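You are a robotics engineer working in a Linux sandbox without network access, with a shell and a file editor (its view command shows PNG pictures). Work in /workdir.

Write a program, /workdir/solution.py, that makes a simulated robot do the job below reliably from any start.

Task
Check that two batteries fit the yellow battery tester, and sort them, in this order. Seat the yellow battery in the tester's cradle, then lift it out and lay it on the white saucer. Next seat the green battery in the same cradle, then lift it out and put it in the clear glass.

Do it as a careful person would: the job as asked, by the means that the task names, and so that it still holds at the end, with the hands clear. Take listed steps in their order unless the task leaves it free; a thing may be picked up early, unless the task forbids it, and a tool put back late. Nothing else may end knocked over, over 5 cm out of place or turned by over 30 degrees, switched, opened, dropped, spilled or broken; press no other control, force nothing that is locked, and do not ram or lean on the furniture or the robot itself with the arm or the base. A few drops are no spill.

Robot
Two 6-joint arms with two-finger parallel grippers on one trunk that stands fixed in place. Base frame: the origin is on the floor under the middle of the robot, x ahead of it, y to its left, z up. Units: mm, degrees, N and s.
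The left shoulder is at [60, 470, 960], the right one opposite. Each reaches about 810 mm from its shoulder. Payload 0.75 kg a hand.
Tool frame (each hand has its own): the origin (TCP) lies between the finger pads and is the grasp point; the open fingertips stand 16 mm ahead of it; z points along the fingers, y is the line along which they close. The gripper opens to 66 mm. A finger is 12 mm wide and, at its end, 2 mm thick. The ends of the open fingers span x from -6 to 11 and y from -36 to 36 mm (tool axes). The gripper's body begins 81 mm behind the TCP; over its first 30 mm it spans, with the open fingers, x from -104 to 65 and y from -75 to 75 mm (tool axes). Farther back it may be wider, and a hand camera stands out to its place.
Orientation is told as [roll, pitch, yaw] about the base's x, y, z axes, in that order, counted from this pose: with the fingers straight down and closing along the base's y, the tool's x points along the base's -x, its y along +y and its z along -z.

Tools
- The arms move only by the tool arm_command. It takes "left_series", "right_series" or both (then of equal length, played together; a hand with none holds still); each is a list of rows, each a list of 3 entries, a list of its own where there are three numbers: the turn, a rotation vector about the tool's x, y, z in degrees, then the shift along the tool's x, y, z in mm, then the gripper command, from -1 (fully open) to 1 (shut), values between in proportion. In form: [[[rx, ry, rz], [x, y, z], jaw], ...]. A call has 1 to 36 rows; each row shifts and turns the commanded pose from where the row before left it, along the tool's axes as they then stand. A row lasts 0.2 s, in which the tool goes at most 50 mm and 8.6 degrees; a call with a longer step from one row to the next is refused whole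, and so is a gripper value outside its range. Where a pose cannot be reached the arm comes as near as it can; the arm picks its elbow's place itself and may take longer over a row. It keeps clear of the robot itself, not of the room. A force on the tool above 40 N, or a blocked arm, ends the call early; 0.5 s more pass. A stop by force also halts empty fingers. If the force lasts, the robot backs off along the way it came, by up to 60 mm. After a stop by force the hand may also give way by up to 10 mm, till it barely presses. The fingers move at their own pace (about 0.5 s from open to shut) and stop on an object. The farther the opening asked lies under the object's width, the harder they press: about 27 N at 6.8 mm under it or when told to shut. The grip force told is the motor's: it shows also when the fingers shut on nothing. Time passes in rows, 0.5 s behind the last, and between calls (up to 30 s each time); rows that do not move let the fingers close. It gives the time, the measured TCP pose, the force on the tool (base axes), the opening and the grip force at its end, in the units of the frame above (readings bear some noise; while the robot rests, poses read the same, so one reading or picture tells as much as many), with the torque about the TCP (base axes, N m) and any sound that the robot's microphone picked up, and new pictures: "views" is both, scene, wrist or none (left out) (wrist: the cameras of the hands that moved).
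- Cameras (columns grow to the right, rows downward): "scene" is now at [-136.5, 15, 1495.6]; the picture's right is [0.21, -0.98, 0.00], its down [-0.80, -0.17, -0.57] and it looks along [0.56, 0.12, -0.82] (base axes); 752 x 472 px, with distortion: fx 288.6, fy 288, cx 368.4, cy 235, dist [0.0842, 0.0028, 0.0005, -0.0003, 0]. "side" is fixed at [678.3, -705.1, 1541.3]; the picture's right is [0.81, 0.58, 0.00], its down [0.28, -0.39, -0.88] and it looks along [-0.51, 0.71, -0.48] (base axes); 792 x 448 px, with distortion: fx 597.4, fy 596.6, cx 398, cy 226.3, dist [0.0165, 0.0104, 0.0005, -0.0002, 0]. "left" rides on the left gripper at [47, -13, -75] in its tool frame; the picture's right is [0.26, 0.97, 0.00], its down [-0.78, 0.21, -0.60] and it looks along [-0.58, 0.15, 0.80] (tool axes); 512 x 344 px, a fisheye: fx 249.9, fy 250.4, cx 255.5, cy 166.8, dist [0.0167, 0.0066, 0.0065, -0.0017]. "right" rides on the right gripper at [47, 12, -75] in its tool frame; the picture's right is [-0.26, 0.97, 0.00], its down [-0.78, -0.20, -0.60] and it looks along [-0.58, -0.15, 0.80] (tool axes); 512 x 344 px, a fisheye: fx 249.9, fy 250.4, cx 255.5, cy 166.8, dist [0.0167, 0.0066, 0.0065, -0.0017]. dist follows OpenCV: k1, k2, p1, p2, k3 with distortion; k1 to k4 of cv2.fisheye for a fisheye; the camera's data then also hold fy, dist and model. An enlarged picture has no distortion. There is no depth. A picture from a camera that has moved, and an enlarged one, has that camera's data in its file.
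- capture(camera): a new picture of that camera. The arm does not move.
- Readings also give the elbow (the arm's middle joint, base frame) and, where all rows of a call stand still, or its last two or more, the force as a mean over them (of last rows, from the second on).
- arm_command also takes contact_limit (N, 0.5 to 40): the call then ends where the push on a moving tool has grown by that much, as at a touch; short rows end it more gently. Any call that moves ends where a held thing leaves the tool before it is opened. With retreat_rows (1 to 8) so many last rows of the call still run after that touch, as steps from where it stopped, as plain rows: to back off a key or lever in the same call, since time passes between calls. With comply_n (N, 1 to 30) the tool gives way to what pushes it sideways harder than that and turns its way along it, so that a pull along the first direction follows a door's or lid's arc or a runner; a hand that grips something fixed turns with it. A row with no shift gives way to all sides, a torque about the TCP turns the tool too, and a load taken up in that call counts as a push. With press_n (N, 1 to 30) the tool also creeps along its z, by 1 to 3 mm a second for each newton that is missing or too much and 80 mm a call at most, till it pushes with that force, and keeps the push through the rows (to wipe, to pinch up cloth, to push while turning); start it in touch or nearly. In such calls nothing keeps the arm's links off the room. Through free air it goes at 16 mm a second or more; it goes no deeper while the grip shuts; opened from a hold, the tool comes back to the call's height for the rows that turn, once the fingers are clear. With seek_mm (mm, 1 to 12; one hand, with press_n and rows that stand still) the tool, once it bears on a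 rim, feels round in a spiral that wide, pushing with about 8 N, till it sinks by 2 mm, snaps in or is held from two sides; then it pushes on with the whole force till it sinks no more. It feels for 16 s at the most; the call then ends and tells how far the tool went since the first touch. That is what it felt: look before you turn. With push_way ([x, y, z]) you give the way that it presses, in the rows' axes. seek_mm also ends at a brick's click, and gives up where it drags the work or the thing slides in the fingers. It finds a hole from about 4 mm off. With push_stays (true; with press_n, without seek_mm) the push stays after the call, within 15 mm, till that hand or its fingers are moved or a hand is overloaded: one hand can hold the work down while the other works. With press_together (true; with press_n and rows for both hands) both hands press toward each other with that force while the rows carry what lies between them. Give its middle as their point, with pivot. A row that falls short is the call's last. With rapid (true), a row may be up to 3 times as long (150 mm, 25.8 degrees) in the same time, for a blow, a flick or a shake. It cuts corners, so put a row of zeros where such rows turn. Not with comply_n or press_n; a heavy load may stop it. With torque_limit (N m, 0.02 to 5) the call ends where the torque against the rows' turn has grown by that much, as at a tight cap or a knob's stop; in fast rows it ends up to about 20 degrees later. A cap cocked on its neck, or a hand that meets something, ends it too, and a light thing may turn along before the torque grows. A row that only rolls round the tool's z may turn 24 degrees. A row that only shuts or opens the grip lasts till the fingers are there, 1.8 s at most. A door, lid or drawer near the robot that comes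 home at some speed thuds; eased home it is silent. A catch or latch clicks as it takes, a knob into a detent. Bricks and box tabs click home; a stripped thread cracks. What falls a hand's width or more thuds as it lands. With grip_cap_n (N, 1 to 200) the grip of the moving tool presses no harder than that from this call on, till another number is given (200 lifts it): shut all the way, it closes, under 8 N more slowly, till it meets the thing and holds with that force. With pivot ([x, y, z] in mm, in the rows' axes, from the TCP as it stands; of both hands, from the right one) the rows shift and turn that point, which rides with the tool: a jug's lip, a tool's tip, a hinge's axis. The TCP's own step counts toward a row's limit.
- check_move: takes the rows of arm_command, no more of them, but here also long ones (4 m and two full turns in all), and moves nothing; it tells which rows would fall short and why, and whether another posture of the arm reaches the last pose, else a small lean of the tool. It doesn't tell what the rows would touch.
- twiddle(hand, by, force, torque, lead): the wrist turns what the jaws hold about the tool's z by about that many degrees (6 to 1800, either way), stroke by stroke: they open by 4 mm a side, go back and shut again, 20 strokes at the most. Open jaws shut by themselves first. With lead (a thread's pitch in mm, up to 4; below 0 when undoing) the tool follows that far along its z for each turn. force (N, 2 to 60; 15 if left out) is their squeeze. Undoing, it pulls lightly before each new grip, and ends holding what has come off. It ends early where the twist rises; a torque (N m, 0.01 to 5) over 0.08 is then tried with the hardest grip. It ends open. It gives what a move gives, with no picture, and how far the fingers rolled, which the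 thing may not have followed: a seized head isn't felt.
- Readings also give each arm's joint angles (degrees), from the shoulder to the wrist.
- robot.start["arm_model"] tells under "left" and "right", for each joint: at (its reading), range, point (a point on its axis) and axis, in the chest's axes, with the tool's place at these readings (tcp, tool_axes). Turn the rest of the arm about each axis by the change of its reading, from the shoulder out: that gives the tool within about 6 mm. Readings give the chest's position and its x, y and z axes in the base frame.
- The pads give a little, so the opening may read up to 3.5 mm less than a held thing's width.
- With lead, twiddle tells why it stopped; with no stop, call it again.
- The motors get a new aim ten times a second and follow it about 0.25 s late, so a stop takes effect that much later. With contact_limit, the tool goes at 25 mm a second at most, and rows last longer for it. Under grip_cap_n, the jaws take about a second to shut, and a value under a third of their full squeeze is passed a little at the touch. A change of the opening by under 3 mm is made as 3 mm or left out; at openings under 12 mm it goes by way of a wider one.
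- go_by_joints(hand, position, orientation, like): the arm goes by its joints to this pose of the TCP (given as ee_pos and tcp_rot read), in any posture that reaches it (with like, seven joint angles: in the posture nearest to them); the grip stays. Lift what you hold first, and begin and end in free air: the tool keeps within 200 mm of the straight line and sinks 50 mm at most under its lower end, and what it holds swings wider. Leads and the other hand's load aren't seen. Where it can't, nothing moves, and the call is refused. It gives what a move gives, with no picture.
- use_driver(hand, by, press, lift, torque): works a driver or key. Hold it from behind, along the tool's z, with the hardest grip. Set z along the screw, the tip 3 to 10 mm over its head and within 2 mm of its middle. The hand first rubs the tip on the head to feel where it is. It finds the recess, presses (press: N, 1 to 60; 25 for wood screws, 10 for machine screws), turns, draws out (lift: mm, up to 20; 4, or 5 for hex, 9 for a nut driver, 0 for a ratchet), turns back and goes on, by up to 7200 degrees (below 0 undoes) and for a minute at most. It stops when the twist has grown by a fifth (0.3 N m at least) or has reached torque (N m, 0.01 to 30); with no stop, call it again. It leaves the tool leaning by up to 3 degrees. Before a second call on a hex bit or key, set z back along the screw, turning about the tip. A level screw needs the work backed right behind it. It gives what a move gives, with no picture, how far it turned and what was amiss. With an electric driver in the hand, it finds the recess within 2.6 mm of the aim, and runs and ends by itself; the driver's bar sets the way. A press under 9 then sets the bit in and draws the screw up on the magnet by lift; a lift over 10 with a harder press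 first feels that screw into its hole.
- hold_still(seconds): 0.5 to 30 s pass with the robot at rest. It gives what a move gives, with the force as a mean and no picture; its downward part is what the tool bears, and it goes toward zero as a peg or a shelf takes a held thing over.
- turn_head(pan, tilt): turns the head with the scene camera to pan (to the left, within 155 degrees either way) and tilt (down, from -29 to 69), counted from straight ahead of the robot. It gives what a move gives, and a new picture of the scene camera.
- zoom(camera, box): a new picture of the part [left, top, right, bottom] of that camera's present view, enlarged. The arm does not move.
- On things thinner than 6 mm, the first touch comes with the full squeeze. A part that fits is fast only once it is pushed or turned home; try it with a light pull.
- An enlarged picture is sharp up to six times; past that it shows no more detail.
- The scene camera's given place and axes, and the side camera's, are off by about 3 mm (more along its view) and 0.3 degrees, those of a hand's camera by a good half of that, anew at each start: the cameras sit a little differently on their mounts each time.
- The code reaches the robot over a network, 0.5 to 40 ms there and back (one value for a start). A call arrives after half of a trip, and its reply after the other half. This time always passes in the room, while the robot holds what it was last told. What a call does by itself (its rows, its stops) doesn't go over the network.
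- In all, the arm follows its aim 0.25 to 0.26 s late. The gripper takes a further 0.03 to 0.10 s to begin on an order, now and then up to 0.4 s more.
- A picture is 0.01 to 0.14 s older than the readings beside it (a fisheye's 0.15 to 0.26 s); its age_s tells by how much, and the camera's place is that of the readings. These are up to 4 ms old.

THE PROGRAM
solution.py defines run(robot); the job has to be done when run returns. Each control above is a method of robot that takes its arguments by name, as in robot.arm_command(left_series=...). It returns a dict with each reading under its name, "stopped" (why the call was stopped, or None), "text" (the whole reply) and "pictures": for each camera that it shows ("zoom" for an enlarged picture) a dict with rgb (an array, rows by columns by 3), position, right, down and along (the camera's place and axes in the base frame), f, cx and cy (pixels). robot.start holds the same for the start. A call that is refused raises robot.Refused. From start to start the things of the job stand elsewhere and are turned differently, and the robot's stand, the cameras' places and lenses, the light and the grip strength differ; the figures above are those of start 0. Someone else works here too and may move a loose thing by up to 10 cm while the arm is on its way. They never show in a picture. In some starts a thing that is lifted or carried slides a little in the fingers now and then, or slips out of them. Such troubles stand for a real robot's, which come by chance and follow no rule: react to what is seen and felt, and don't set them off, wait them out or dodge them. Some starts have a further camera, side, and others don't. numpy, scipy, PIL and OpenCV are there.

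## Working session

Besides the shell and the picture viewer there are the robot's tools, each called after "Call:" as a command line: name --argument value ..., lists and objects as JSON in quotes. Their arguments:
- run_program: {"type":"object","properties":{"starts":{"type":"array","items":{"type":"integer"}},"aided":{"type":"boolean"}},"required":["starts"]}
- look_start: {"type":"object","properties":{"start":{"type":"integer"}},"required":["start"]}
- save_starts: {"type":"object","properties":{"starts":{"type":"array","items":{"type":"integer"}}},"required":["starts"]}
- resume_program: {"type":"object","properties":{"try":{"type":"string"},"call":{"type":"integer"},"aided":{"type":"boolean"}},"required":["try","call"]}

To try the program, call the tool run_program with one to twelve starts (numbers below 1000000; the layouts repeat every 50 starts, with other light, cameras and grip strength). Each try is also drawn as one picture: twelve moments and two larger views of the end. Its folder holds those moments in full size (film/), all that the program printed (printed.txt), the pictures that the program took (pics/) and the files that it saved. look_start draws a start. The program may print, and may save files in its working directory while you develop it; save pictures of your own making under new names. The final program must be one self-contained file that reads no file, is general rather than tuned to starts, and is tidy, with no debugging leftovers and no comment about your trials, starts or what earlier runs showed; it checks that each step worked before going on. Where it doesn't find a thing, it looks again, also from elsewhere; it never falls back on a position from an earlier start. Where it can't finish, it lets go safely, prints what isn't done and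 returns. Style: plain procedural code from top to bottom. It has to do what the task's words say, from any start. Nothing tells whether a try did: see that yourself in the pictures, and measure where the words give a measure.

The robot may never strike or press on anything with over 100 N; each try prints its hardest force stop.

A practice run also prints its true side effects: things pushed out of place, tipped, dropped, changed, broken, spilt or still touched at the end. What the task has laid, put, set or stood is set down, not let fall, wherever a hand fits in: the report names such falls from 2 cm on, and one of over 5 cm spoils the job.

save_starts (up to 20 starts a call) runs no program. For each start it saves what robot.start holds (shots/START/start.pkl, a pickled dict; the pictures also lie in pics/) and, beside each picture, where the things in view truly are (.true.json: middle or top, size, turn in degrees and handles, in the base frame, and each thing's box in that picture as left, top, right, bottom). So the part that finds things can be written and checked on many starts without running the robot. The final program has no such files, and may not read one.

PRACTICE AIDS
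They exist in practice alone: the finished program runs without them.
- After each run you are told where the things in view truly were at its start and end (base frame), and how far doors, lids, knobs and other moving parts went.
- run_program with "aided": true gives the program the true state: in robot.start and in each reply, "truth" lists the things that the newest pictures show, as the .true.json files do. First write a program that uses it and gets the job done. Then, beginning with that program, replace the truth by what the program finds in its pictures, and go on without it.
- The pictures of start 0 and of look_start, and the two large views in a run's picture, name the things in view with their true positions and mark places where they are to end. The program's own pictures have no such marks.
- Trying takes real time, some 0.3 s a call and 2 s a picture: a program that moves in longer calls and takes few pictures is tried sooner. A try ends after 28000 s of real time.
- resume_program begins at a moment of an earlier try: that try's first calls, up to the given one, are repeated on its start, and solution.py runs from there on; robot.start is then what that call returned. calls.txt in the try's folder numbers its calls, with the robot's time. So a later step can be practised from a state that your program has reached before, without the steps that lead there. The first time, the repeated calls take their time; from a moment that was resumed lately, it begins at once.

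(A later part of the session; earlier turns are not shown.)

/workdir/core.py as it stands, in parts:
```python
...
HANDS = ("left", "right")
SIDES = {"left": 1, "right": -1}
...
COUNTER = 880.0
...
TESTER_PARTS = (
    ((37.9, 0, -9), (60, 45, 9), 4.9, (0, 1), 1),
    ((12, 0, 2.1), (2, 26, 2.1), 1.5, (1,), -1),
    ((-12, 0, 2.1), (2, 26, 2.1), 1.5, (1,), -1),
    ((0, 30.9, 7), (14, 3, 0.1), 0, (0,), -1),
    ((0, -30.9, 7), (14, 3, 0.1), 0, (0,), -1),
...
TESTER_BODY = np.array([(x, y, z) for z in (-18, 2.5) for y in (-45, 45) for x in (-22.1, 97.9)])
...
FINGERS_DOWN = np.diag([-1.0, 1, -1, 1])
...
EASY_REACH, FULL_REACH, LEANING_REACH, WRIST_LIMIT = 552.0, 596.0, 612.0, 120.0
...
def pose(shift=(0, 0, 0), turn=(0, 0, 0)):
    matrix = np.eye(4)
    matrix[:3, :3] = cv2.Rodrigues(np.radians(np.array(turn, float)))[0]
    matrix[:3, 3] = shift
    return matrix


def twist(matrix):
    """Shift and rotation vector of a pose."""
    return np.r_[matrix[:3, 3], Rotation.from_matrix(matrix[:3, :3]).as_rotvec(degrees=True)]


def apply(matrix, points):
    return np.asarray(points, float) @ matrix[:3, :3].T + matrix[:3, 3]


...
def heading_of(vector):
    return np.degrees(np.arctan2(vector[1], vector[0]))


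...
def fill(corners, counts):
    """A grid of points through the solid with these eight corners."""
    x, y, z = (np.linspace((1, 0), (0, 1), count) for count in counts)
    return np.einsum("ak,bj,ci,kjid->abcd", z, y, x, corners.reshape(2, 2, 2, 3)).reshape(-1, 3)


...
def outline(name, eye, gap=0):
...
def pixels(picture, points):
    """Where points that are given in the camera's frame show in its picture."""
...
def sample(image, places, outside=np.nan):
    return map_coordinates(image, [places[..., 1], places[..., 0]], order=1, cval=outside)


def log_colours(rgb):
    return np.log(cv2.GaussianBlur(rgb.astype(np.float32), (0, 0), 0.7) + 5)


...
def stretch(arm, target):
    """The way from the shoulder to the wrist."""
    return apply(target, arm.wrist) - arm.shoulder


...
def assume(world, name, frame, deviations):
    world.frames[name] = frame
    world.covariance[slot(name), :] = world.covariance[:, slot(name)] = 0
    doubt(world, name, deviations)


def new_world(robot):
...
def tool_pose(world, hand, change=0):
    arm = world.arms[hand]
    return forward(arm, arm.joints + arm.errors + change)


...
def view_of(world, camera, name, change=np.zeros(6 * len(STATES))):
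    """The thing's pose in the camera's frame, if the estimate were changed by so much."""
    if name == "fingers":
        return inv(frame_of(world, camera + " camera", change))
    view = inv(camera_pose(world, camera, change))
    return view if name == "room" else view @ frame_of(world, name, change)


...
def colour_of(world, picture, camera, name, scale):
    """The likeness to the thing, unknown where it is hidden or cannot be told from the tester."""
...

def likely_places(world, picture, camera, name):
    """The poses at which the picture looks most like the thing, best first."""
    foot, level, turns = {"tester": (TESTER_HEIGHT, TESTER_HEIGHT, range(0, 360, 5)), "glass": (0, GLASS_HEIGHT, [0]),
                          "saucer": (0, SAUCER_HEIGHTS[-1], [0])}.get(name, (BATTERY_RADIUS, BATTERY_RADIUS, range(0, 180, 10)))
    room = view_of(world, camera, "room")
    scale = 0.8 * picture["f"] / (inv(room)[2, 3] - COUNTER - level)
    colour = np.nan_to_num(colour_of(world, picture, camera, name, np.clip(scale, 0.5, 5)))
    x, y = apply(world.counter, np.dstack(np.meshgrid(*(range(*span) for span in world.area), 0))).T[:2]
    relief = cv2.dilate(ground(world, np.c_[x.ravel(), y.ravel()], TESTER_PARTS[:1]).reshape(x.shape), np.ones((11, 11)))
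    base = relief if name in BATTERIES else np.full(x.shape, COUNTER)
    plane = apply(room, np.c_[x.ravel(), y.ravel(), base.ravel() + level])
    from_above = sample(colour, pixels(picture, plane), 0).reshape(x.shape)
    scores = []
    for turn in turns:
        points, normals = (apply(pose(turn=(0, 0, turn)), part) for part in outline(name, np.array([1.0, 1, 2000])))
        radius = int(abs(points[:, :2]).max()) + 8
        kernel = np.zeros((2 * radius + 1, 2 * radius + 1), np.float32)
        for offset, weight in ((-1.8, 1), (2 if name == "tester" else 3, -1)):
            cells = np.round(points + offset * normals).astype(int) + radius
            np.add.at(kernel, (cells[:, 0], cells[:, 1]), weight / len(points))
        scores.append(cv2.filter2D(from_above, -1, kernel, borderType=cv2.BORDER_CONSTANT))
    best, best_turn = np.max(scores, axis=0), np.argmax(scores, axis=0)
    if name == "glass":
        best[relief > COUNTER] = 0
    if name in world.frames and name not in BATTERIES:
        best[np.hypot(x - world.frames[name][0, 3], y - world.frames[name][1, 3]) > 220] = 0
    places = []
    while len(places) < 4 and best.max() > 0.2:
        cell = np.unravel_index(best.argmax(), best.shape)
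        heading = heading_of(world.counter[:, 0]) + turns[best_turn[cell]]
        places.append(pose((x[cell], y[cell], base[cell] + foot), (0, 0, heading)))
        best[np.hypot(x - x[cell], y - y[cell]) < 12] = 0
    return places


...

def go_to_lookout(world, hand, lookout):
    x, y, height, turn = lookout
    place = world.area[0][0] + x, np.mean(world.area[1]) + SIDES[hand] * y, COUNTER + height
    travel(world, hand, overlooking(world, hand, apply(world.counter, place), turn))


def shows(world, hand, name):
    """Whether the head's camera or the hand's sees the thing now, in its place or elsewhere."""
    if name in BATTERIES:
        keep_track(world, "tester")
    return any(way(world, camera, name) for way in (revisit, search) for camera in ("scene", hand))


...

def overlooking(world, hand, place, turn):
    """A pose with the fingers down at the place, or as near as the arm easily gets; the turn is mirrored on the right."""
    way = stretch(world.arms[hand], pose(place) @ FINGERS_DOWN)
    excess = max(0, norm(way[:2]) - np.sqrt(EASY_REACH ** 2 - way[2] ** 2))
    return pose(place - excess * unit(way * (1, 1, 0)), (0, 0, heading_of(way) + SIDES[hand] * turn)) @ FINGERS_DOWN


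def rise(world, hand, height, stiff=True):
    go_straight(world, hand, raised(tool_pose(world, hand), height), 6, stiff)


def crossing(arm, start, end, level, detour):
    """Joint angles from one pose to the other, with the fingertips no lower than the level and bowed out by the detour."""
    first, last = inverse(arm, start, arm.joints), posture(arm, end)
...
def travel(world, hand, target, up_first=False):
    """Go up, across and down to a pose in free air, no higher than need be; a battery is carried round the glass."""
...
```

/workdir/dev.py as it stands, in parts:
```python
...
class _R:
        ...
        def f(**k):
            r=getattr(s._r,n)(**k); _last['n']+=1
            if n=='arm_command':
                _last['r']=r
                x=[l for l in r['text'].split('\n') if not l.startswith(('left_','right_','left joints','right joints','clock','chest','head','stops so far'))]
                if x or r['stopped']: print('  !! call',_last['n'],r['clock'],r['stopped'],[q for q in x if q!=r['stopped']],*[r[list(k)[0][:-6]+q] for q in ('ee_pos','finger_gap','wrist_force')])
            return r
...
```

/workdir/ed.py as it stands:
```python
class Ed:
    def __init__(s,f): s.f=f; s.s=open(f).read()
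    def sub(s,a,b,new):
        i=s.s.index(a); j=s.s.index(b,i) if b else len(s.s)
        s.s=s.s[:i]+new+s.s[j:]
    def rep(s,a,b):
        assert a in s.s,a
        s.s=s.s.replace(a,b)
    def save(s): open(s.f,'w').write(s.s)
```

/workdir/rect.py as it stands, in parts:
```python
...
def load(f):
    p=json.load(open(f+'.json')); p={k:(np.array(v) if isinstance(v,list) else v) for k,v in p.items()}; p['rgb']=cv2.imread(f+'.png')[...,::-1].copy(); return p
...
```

```bash
cd /workdir && cat > sc.py <<'E'
import pickle,json,sys,time
from core import *
import core
from PIL import Image
np.set_printoptions(precision=2,suppress=True,linewidth=200)
def pic(p):
    d=json.load(open(p+'.json')); d['rgb']=np.array(Image.open(p+'.png').convert('RGB')); return d
ims=[]
for st in (39,89,139):
    s=pickle.load(open('shots/39/start.pkl','rb'))
    w=new_world(SimpleNamespace(start=s))
    w.lenses['scene']=pic(f'runs/024_start{st}/pics/001_scene'); assume(w,'scene camera',np.eye(4),(3,3,6,.35,.35,.35))
    p=pic(f'runs/024_start{st}/pics/002_zoom')
    c=colour_of(w,p,'scene','tester',0.6)
    t=time.time(); pl=likely_places(w,p,'scene','tester'); print(st,[twist(q) for q in pl],time.time()-t)
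    r,g,b=cv2.split(log_colours(p['rgb']))
    crop=p['rgb'][130:210,355:455]; cc=(np.nan_to_num(c)[130:210,355:455]*230).astype(np.uint8)
    ims.append(np.vstack([cv2.resize(crop,None,fx=5,fy=5,interpolation=0),cv2.resize(np.dstack([cc]*3),None,fx=5,fy=5,interpolation=0)]))
Image.fromarray(np.hstack(ims)).save('v/b.png')
E
python sc.py
```

```text
39 [] 1.738915205001831
89 [array([569.,  77., 898.,   0.,   0., -45.])] 1.412830114364624
139 [] 1.590346336364746
```

View /workdir/v/b.png

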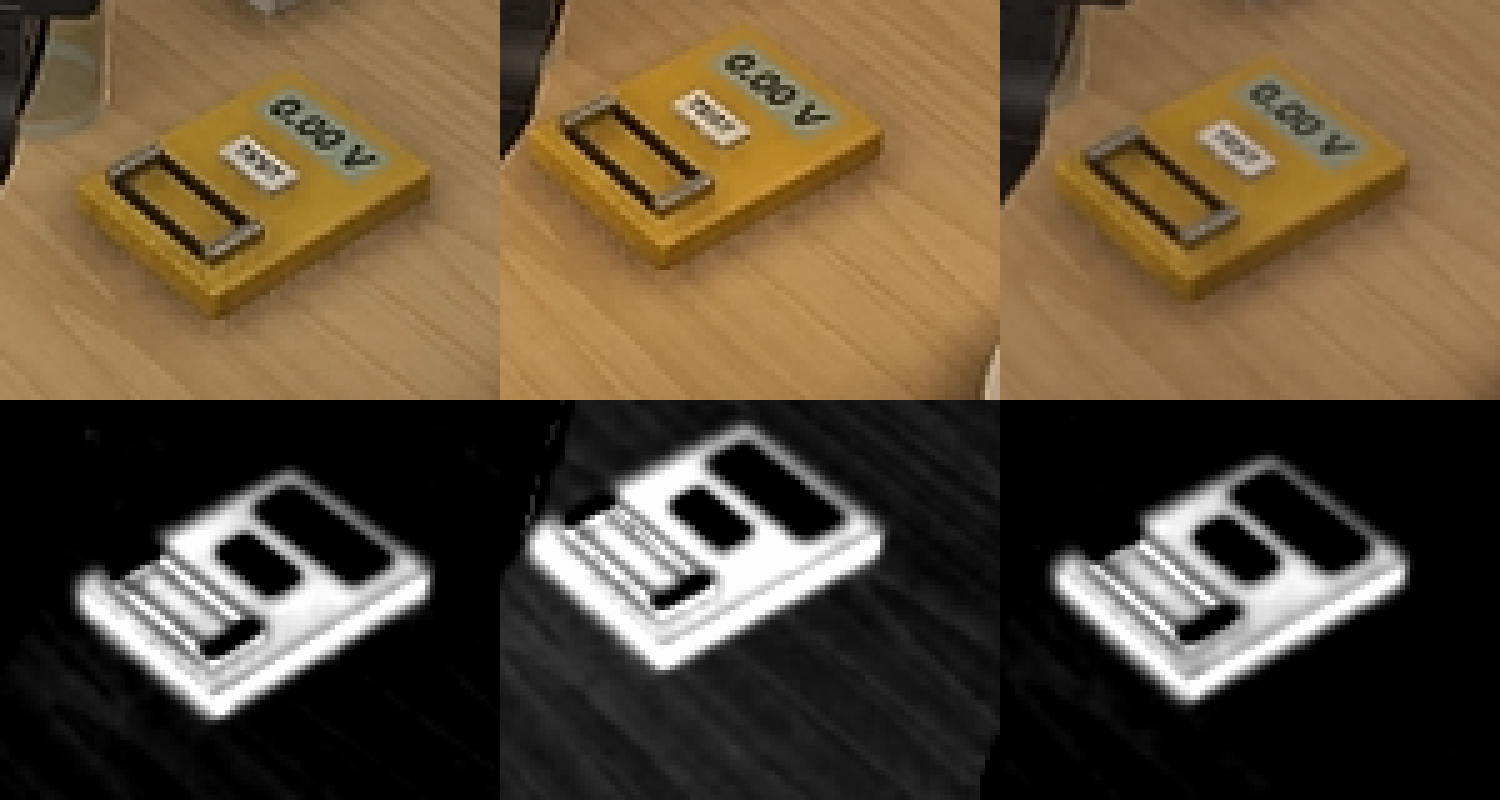

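```bash
cd /workdir && cat > sc2.py <<'E'
import pickle,json,sys,time,glob
from core import *
from PIL import Image
np.set_printoptions(precision=2,suppress=True,linewidth=200)
def pic(p):
    d=json.load(open(p+'.json')); d['rgb']=np.array(Image.open(p+'.png').convert('RGB')); return d
def scores(world,picture,camera,offs):
    name='tester'; turns=range(0,360,5)
    room=view_of(world,camera,'room')
    colour=np.nan_to_num(colour_of(world,picture,camera,name,1))
    x, y = apply(world.counter, np.dstack(np.meshgrid(*(range(*span) for span in world.area), 0))).T[:2]
    plane = apply(room, np.c_[x.ravel(), y.ravel(), 0*x.ravel()+898])
    fa = sample(colour, pixels(picture, plane), 0).reshape(x.shape)
    out=[]
    for o in offs:
        sc=[]
        for turn in turns:
            points, normals = (apply(pose(turn=(0, 0, turn)), part) for part in outline(name, np.array([1.0, 1, 2000])))
            radius = int(abs(points[:, :2]).max()) + 8
            kernel = np.zeros((2 * radius + 1, 2 * radius + 1), np.float32)
            for offset, weight in ((o[0], 1), (o[1], -1)):
                cells = np.round(points + offset * normals).astype(int) + radius
                np.add.at(kernel, (cells[:, 0], cells[:, 1]), weight / len(points))
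            sc.append(cv2.filter2D(fa, -1, kernel, borderType=cv2.BORDER_CONSTANT))
        best,bt=np.max(sc,0),np.argmax(sc,0); r=[]
        for k in range(2):
            c=np.unravel_index(best.argmax(),best.shape); r.append('%.2f(%d,%d,%d)'%(best[c],x[c],y[c],turns[bt[c]])); best[np.hypot(x-x[c],y-y[c])<12]=0
        out.append(' '.join(r))
    return ' | '.join(out)
offs=[(-1.8,2),(-3,3),(-4,4)]
for st in (39,89,139):
    s=pickle.load(open('shots/39/start.pkl','rb'))
    w=new_world(SimpleNamespace(start=s))
    w.lenses['scene']=pic(f'runs/024_start{st}/pics/001_scene'); assume(w,'scene camera',np.eye(4),(3,3,6,.35,.35,.35))
    print(st,scores(w,pic(f'runs/024_start{st}/pics/002_zoom'),'scene',offs))
for st in (39,43,0,1,2,9,33,27,16):
    s=pickle.load(open(f'shots/{st}/start.pkl','rb'))
    w=new_world(SimpleNamespace(start=s)); assume(w,'scene camera',np.eye(4),(3,3,6,.35,.35,.35))
    for cam in ('scene','left'):
        print(st,cam,scores(w,s['pictures'][cam],cam,offs))
E
python sc2.py
```

```text
39 0.20(574,75,315) 0.18(562,64,315) | 0.24(574,75,315) 0.23(563,64,315) | 0.25(543,85,315) 0.25(576,77,310)
89 0.22(569,77,315) 0.19(558,66,315) | 0.29(570,77,315) 0.25(558,66,315) | 0.32(572,78,310) 0.27(560,66,320)
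139 0.18(564,73,315) 0.17(554,63,315) | 0.23(554,64,315) 0.22(564,74,315) | 0.26(554,64,315) 0.23(566,75,310)
39 scene 0.12(563,66,315) 0.11(610,17,135) | 0.17(562,66,315) 0.17(542,86,315) | 0.21(543,85,315) 0.21(562,66,315)
39 left 0.16(560,76,320) 0.15(611,33,140) | 0.22(559,76,320) 0.21(611,33,140) | 0.25(559,77,320) 0.24(611,33,140)
43 scene 0.12(488,101,0) 0.11(563,101,180) | 0.17(487,101,0) 0.15(508,101,0) | 0.20(488,101,0) 0.18(508,102,0)
43 left 0.14(490,103,5) 0.11(566,106,180) | 0.19(490,103,5) 0.15(566,106,180) | 0.22(490,102,5) 0.16(566,105,180)
0 scene 0.18(367,148,0) 0.16(424,148,180) | 0.24(367,148,0) 0.22(424,148,180) | 0.28(367,148,0) 0.26(424,148,180)
0 left 0.35(354,141,0) 0.24(430,140,180) | 0.48(354,141,0) 0.31(430,140,180) | 0.57(354,141,0) 0.35(429,140,180)
1 scene 0.23(351,198,0) 0.19(417,197,180) | 0.30(351,198,0) 0.25(417,197,180) | 0.34(351,199,0) 0.28(417,198,180)
1 left 0.15(334,188,0) 0.11(409,189,180) | 0.20(334,188,0) 0.15(409,189,180) | 0.22(335,187,0) 0.17(410,188,180)
2 scene 0.23(364,146,0) 0.18(352,145,0) | 0.31(364,146,0) 0.25(352,145,0) | 0.36(364,146,0) 0.30(352,146,0)
2 left 0.21(341,172,0) 0.16(416,173,180) | 0.27(341,172,0) 0.22(417,173,180) | 0.33(342,171,0) 0.26(418,174,180)
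9 scene 0.22(359,99,0) 0.19(347,99,0) | 0.29(359,99,0) 0.26(347,99,0) | 0.34(358,99,0) 0.29(346,98,0)
9 left 0.22(368,102,0) 0.15(438,99,175) | 0.28(368,102,0) 0.20(438,99,175) | 0.33(367,103,0) 0.22(438,99,175)
33 scene 0.17(356,104,0) 0.15(424,104,180) | 0.23(356,104,0) 0.21(424,104,180) | 0.26(355,104,0) 0.24(367,104,0)
33 left 0.25(366,97,0) 0.17(439,97,180) | 0.33(365,96,0) 0.23(440,96,180) | 0.39(365,96,0) 0.27(440,95,180)
27 scene 0.16(409,103,0) 0.16(397,103,0) | 0.22(397,103,0) 0.22(409,103,0) | 0.27(397,103,0) 0.25(409,103,0)
27 left 0.16(510,96,180) 0.15(433,93,5) | 0.22(435,93,5) 0.22(510,96,180) | 0.27(435,93,5) 0.24(510,96,180)
16 scene 0.23(397,105,0) 0.19(409,105,0) | 0.30(397,105,0) 0.25(409,105,0) | 0.34(407,105,0) 0.31(395,105,0)
16 left 0.15(459,96,180) 0.13(384,96,0) | 0.19(459,95,180) 0.16(382,96,0) | 0.20(459,94,180) 0.18(382,94,0)
```

```bash
cd /workdir && python - <<'E'
from ed import Ed
e=Ed('core.py')
e.rep('''def likely_places(world''','''def pattern(name):
    """Points of a thing, seen from above, that have its colour, and points beside them that have not."""
    if name == "tester":
        top = fill(TESTER_BODY, (80, 60, 1))
        fitted = np.any([np.all(abs(top - middle)[:, :2] < half[:2], axis=1) for middle, half, *_ in TESTER_PARTS[1:]], axis=0)
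        return top[~fitted], top[fitted]
    points, normals = outline(name, np.array([1.0, 1, 2000]))
    return points - 1.8 * normals, points + 3 * normals


def likely_places(world''')
e.sub('''    scores = []
    for turn in turns:''','''        scores.append(cv2.filter2D''','''    inside, outside = pattern(name)
    radius, scores = int(norm(np.vstack([inside, outside])[:, :2], axis=1).max()) + 2, []
    for turn in turns:
        kernel = np.zeros((2 * radius + 1, 2 * radius + 1), np.float32)
        for points, weight in ((inside, 1), (outside, -1)):
            cells = np.round(apply(pose(turn=(0, 0, turn)), points)).astype(int) + radius
            np.add.at(kernel, (cells[:, 0], cells[:, 1]), weight / len(points))
''')
e.save()
E
cat > sc3.py <<'E'
import pickle,json,sys,time,glob
src=open('core.py').read().replace("        heading = heading_of(world.counter[:, 0]) + turns","        SC.append(best[cell])\n        heading = heading_of(world.counter[:, 0]) + turns")
SC=[]; exec(src)
from PIL import Image
def pic(p):
    d=json.load(open(p+'.json')); d['rgb']=np.array(Image.open(p+'.png').convert('RGB')); return d
def go(w,p,cam):
    SC.clear(); t=time.time(); pl=likely_places(w,p,cam,'tester')
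    return ' '.join('%.2f(%d,%d,%d)'%(s,*twist(q)[[0,1,5]]) for s,q in zip(SC,pl))+' t%.1f'%(time.time()-t)
for st in (39,89,139):
    s=pickle.load(open('shots/39/start.pkl','rb'))
    w=new_world(SimpleNamespace(start=s))
    w.lenses['scene']=pic(f'runs/024_start{st}/pics/001_scene'); assume(w,'scene camera',np.eye(4),(3,3,6,.35,.35,.35))
    print(st,go(w,pic(f'runs/024_start{st}/pics/002_zoom'),'scene'))
for st in (39,43,0,1,2,9,33,27,16):
    s=pickle.load(open(f'shots/{st}/start.pkl','rb'))
    w=new_world(SimpleNamespace(start=s)); assume(w,'scene camera',np.eye(4),(3,3,6,.35,.35,.35))
    for cam in ('scene','left','right'):
        print(st,cam,go(w,s['pictures'][cam],cam))
E
python sc3.py
```

```text
39 0.52(577,75,-50) 0.47(568,66,-40) 0.39(588,80,-60) 0.37(563,55,-30) t1.4
89 0.59(573,76,-50) 0.53(564,68,-40) 0.43(583,83,-60) 0.43(557,58,-30) t1.2
139 0.48(566,73,-50) 0.44(558,64,-40) 0.37(577,78,-60) 0.33(553,53,-30) t1.4
39 scene 0.39(580,71,-50) 0.37(566,66,-40) 0.32(588,80,-60) 0.30(561,55,-30) t1.2
39 left 0.47(566,81,-45) 0.39(558,72,-35) 0.36(576,88,-54) 0.34(583,78,-135) t1.4
39 right 0.31(588,81,-45) 0.30(643,27,135) 0.28(598,88,-54) 0.27(580,72,-35) t1.2
43 scene 0.33(495,101,0) 0.29(507,102,0) 0.24(496,113,-10) 0.24(495,89,9) t1.4
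43 left 0.24(492,102,4) t1.2
43 right  t1.4
0 scene 0.45(359,149,0) 0.33(361,137,9) 0.32(361,161,-10) 0.30(371,149,0) t1.3
0 left 0.55(355,140,0) 0.35(355,128,4) 0.35(355,152,-10) 0.28(357,116,9) t1.4
0 right  t1.2
1 scene 0.50(353,199,0) 0.37(356,211,-10) 0.36(355,187,9) 0.30(369,211,-100) t1.4
1 left 0.30(336,187,0) t1.3
1 right  t1.4
2 scene 0.53(361,146,0) 0.39(358,134,9) 0.38(359,158,-10) 0.33(364,169,-19) t1.2
2 left 0.42(342,171,0) 0.28(342,159,14) 0.25(345,191,-14) 0.25(348,147,35) t1.4
2 right  t1.2
9 scene 0.54(351,99,0) 0.39(353,87,9) 0.38(353,111,-10) 0.34(363,99,0) t1.4
9 left 0.39(368,101,0) 0.27(346,106,-10) 0.27(352,129,-30) 0.25(368,120,-14) t1.3
9 right 0.30(353,83,0) 0.20(370,34,50) t1.5
33 scene 0.39(357,105,0) 0.31(369,105,0) 0.28(359,93,9) 0.27(360,117,-10) t1.3
33 left 0.40(365,96,0) 0.25(365,113,-14) 0.25(366,84,4) 0.23(372,125,-40) t1.4
33 right 0.25(356,104,-5) t1.2
27 scene 0.43(399,103,0) 0.37(411,103,0) 0.32(401,115,-10) 0.31(400,91,9) t1.4
27 left 0.32(433,92,4) 0.24(509,95,180) 0.23(438,76,14) 0.22(446,110,84) t1.2
27 right  t1.4
16 scene 0.52(399,105,0) 0.37(401,93,9) 0.37(401,117,-10) 0.31(414,117,-100) t1.2
16 left  t1.4
16 right  t1.2
```

```bash
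cd /workdir && grep -n "def survey" -A32 core_021.py | head -60; python - <<'E'
from ed import Ed
e=Ed('core.py')
e.rep("best[np.hypot(x - x[cell], y - y[cell]) < 12] = 0","best[np.hypot(x - x[cell], y - y[cell]) < max(12, radius / 4)] = 0")
e.sub("def overlooking(","def rise(",'''def overlooking(world, hand, place, turn):
    """A pose at the place's height with the fingers pointing at the counter under it; the turn is mirrored on the right."""
    arm, height = world.arms[hand], place[2] - COUNTER
    foot = pose((*place[:2], COUNTER), (0, 0, heading_of(place - arm.shoulder)))
    for lean in range(0, 51, 5):
        slant = pose((-height * np.tan(np.radians(lean)), 0, height), (0, -lean, 0))
        target = foot @ slant @ pose(turn=(0, 0, SIDES[hand] * turn)) @ FINGERS_DOWN
        if norm(stretch(arm, target)) < EASY_REACH:
            break
    return target


''')
e.sub("def go_to_lookout(","def shows(",'''def go_to_lookout(world, hand, lookout):
    """Go there, unless the other hand is in the way."""
    x, y, height, turn = lookout
    place = world.area[0][0] + x, np.mean(world.area[1]) + SIDES[hand] * y, COUNTER + height
    target = overlooking(world, hand, apply(world.counter, place), turn)
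    if all(SIDES[hand] * (target - tool_pose(world, other))[1, 3] > 240 for other in HANDS if other != hand):
        travel(world, hand, target)


''')
e.save()
E
cat core.py dev.py > solution.py
```

```text
1085:def survey(world, hand):
1086-    """Find the things, and learn the arm's errors by looking at the tester from two poses."""
1087-    face_counter(world)
1088-    locate(world, hand, "tester")
1089-    if world.bare_tester is None:
1090-        view = view_of(world, "scene", "tester")
1091-        world.bare_tester = enlarge(world, "scene", apply(view, TESTER_BODY)), view
1092-    for name in THINGS[1:]:
1093-        locate(world, hand, name)
1094-    stand_back(world, "right")
1095-    look(world, hand, "fingers")
1096-    for heading, height in ((-45, 150), (-100, 120)):
1097-        travel(world, hand, world.frames["tester"] @ pose((30, -20, height), (0, 0, heading)) @ FINGERS_DOWN)
1098-        keep_track(world, "tester")
1099-        insist(world, hand, "tester", look(world, hand, "fingers", "tester")[1])
1100-    return True
1101-
1102-
1103-def fetch(world, hand, name, place):
1104-    """Take a battery that lies too far off for the other hand, and lay it on the saucer if it is due there."""
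1105-    if name not in world.holder:
1106-        locate(world, hand, name)
1107-        outward = unit((world.frames[name][:3, 3] - world.arms[hand].shoulder) * (1, 1, 0))
1108-        heading = np.degrees(np.arctan2(outward[1], outward[0]))
1109-        travel(world, hand, pose(world.frames[name][:3, 3] - 50 * outward + (0, 0, 70), (0, 0, heading)) @ FINGERS_DOWN)
1110-        look(world, hand, "fingers", "saucer", name)
1111-        pick(world, hand, name, 0)
1112-    if name in world.tested and place == "saucer":
1113-        lay_on_saucer(world, hand, name)
1114-    return True
1115-
1116-
1117-def sort_battery(world, hand, name, place):
```

Call:
run_program --starts '[39,89,139]'

```text
start 39: the program ran to its end; ended at 232 s after 189 calls; force stops 4, the hardest at 40 N; side effects: none; picture: runs/025_start39/film.png
truly, at the start (base frame, mm): rechargeable battery middle [370.0, -39.0, 887.0], turned 21.0 degrees; battery tester cradle top [567.0, 69.0, 898.0], turned -45.0 degrees; saucer middle [461.0, -141.0, 889.0], turned -146.0 degrees; rechargeable battery middle [657.0, 260.0, 887.0], turned 41.0 degrees; water glass middle [658.0, 140.0, 926.0], turned -157.0 degrees; ink pad middle [543.0, -260.0, 885.0], turned -135.0 degrees; battery test button middle [595.0, 41.0, 900.0], slid to -0.0 (shut 0.0, open 2.0); battery tester middle [594.0, 42.0, 893.0], turned -135.0 degrees
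truly, at the end (base frame, mm): rechargeable battery middle [467.0, -154.0, 892.0], turned 38.0 degrees; battery tester cradle top [570.0, 64.0, 898.0], turned -44.0 degrees; saucer middle [461.0, -141.0, 889.0], turned -146.0 degrees; rechargeable battery middle [658.0, 141.0, 903.0], turned -175.0 degrees; water glass middle [657.0, 141.0, 926.0], turned -156.0 degrees; ink pad middle [543.0, -260.0, 885.0], turned -135.0 degrees
truly, parts that move: battery test button slides from 0 (shut) to 2 (open) mm: -0 at the start, -0 to -0 on the way, -0 at the end; stationery drawer slides from 0 (shut) to 296 (open) mm: 0 at the start, 0 to 0 on the way, 0 at the end; encoder enter key slides from 0 (shut) to 2 (open) mm: -0 at the start, -0 to -0 on the way, -0 at the end; encoder nine key slides from 0 (shut) to 2 (open) mm: -0 at the start, -0 to -0 on the way, -0 at the end; encoder six key slides from 0 (shut) to 2 (open) mm: -0 at the start, -0 to -0 on the way, -0 at the end; encoder zero key slides from 0 (shut) to 2 (open) mm: -0 at the start, -0 to -0 on the way, -0 at the end; encoder three key slides from 0 (shut) to 2 (open) mm: -0 at the start, -0 to -0 on the way, -0 at the end; battery charger switch turns from -8 (shut) to 8 (open) degrees: -8 at the start, -8 to -8 on the way, -8 at the end
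e on the tool passed its limit at 40 N (the readings are from after the stop); the commanded pose is now th
Trying again: stopped in row 4 (left hand): the force on the tool passed its limit at 40 N (the readings are from after the stop); the commanded pose is now the
Trying again: the glass was not where it had been seen
Trying again: stopped in row 33 (left hand): the force on the tool passed its limit at 40 N (the readings are from after the stop); the commanded pose is now th
Trying again: the glass was not where it had been seen
Trying again: the glass was not where it had been seen
Done

start 89: the program ran to its end; ended at 269 s after 218 calls; force stops 6, the hardest at 40 N; side effects: none; picture: runs/025_start89/film.png
truly, at the start (base frame, mm): rechargeable battery middle [370.0, -39.0, 887.0], turned 21.0 degrees; battery tester cradle top [567.0, 69.0, 898.0], turned -45.0 degrees; saucer middle [461.0, -141.0, 889.0], turned -146.0 degrees; rechargeable battery middle [657.0, 260.0, 887.0], turned 41.0 degrees; water glass middle [658.0, 140.0, 926.0], turned -157.0 degrees; ink pad middle [543.0, -260.0, 885.0], turned -135.0 degrees; battery test button middle [595.0, 41.0, 900.0], slid to -0.0 (shut 0.0, open 2.0); battery tester middle [594.0, 42.0, 893.0], turned -135.0 degrees
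truly, at the end (base frame, mm): rechargeable battery middle [459.0, -145.0, 892.0], turned 38.0 degrees; battery tester cradle top [568.0, 68.0, 898.0], turned -44.0 degrees; saucer middle [461.0, -141.0, 889.0], turned -146.0 degrees; rechargeable battery middle [658.0, 137.0, 902.0], turned -177.0 degrees; water glass middle [657.0, 140.0, 926.0], turned -157.0 degrees; ink pad middle [543.0, -260.0, 885.0], turned -135.0 degrees
truly, parts that move: battery test button slides from 0 (shut) to 2 (open) mm: -0 at the start, -0 to -0 on the way, -0 at the end; stationery drawer slides from 0 (shut) to 296 (open) mm: 0 at the start, 0 to 0 on the way, 0 at the end; encoder enter key slides from 0 (shut) to 2 (open) mm: -0 at the start, -0 to -0 on the way, -0 at the end; encoder nine key slides from 0 (shut) to 2 (open) mm: -0 at the start, -0 to -0 on the way, -0 at the end; encoder six key slides from 0 (shut) to 2 (open) mm: -0 at the start, -0 to -0 on the way, -0 at the end; encoder zero key slides from 0 (shut) to 2 (open) mm: -0 at the start, -0 to -0 on the way, -0 at the end; encoder three key slides from 0 (shut) to 2 (open) mm: -0 at the start, -0 to -0 on the way, -0 at the end; encoder eight key slides from 0 (shut) to 2 (open) mm: -0 at the start, -0 to -0 on the way, -0 at the end
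h
Trying again: the glass was not where it had been seen
Trying again: stopped in row 6 (left hand): the force on the tool passed its limit at 40 N (the readings are from after the stop); the commanded pose is now the
Trying again: stopped in row 4 (left hand): the force on the tool passed its limit at 40 N (the readings are from after the stop); the commanded pose is now the
Trying again: the glass was not where it had been seen
Trying again: stopped in row 4 (left hand): the force on the tool passed its limit at 40 N (the readings are from after the stop); the commanded pose is now the
Done

start 139: the program ran to its end; ended at 271 s after 226 calls; force stops 5, the hardest at 40 N; side effects: none; picture: runs/025_start139/film.png
truly, at the start (base frame, mm): rechargeable battery middle [370.0, -39.0, 887.0], turned 21.0 degrees; battery tester cradle top [567.0, 69.0, 898.0], turned -45.0 degrees; saucer middle [461.0, -141.0, 889.0], turned -146.0 degrees; rechargeable battery middle [657.0, 260.0, 887.0], turned 41.0 degrees; water glass middle [658.0, 140.0, 926.0], turned -157.0 degrees; ink pad middle [543.0, -260.0, 885.0], turned -135.0 degrees; battery test button middle [595.0, 41.0, 900.0], slid to -0.0 (shut 0.0, open 2.0); battery tester middle [594.0, 42.0, 893.0], turned -135.0 degrees
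truly, at the end (base frame, mm): rechargeable battery middle [460.0, -142.0, 892.0], turned 38.0 degrees; battery tester cradle top [568.0, 68.0, 898.0], turned -45.0 degrees; saucer middle [461.0, -141.0, 889.0], turned -146.0 degrees; rechargeable battery middle [656.0, 138.0, 905.0], turned 178.0 degrees; water glass middle [657.0, 140.0, 926.0], turned -156.0 degrees; ink pad middle [543.0, -260.0, 885.0], turned -135.0 degrees; rubber stamp middle [642.0, -175.0, 914.0], turned -135.0 degrees
truly, parts that move: battery test button slides from 0 (shut) to 2 (open) mm: -0 at the start, -0 to -0 on the way, -0 at the end; stationery drawer slides from 0 (shut) to 296 (open) mm: 0 at the start, 0 to 0 on the way, 0 at the end; encoder enter key slides from 0 (shut) to 2 (open) mm: -0 at the start, -0 to -0 on the way, -0 at the end; encoder nine key slides from 0 (shut) to 2 (open) mm: -0 at the start, -0 to -0 on the way, -0 at the end; encoder six key slides from 0 (shut) to 2 (open) mm: -0 at the start, -0 to -0 on the way, -0 at the end; encoder zero key slides from 0 (shut) to 2 (open) mm: -0 at the start, -0 to -0 on the way, -0 at the end; encoder three key slides from 0 (shut) to 2 (open) mm: -0 at the start, -0 to -0 on the way, -0 at the end; encoder eight key slides from 0 (shut) to 2 (open) mm: -0 at the start, -0 to -0 on the way, -0 at the end
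n
Trying again: stopped in row 24 (left hand): the force on the tool passed its limit at 40 N (the readings are from after the stop); the commanded pose is now th
Trying again: the glass was not where it had been seen
Trying again: stopped in row 5 (left hand): the force on the tool passed its limit at 40 N (the readings are from after the stop); the commanded pose is now the
Trying again: stopped in row 9 (left hand): the force on the tool passed its limit at 40 N (the readings are from after the stop); the commanded pose is now the
Trying again: the glass was not where it had been seen
Done
```

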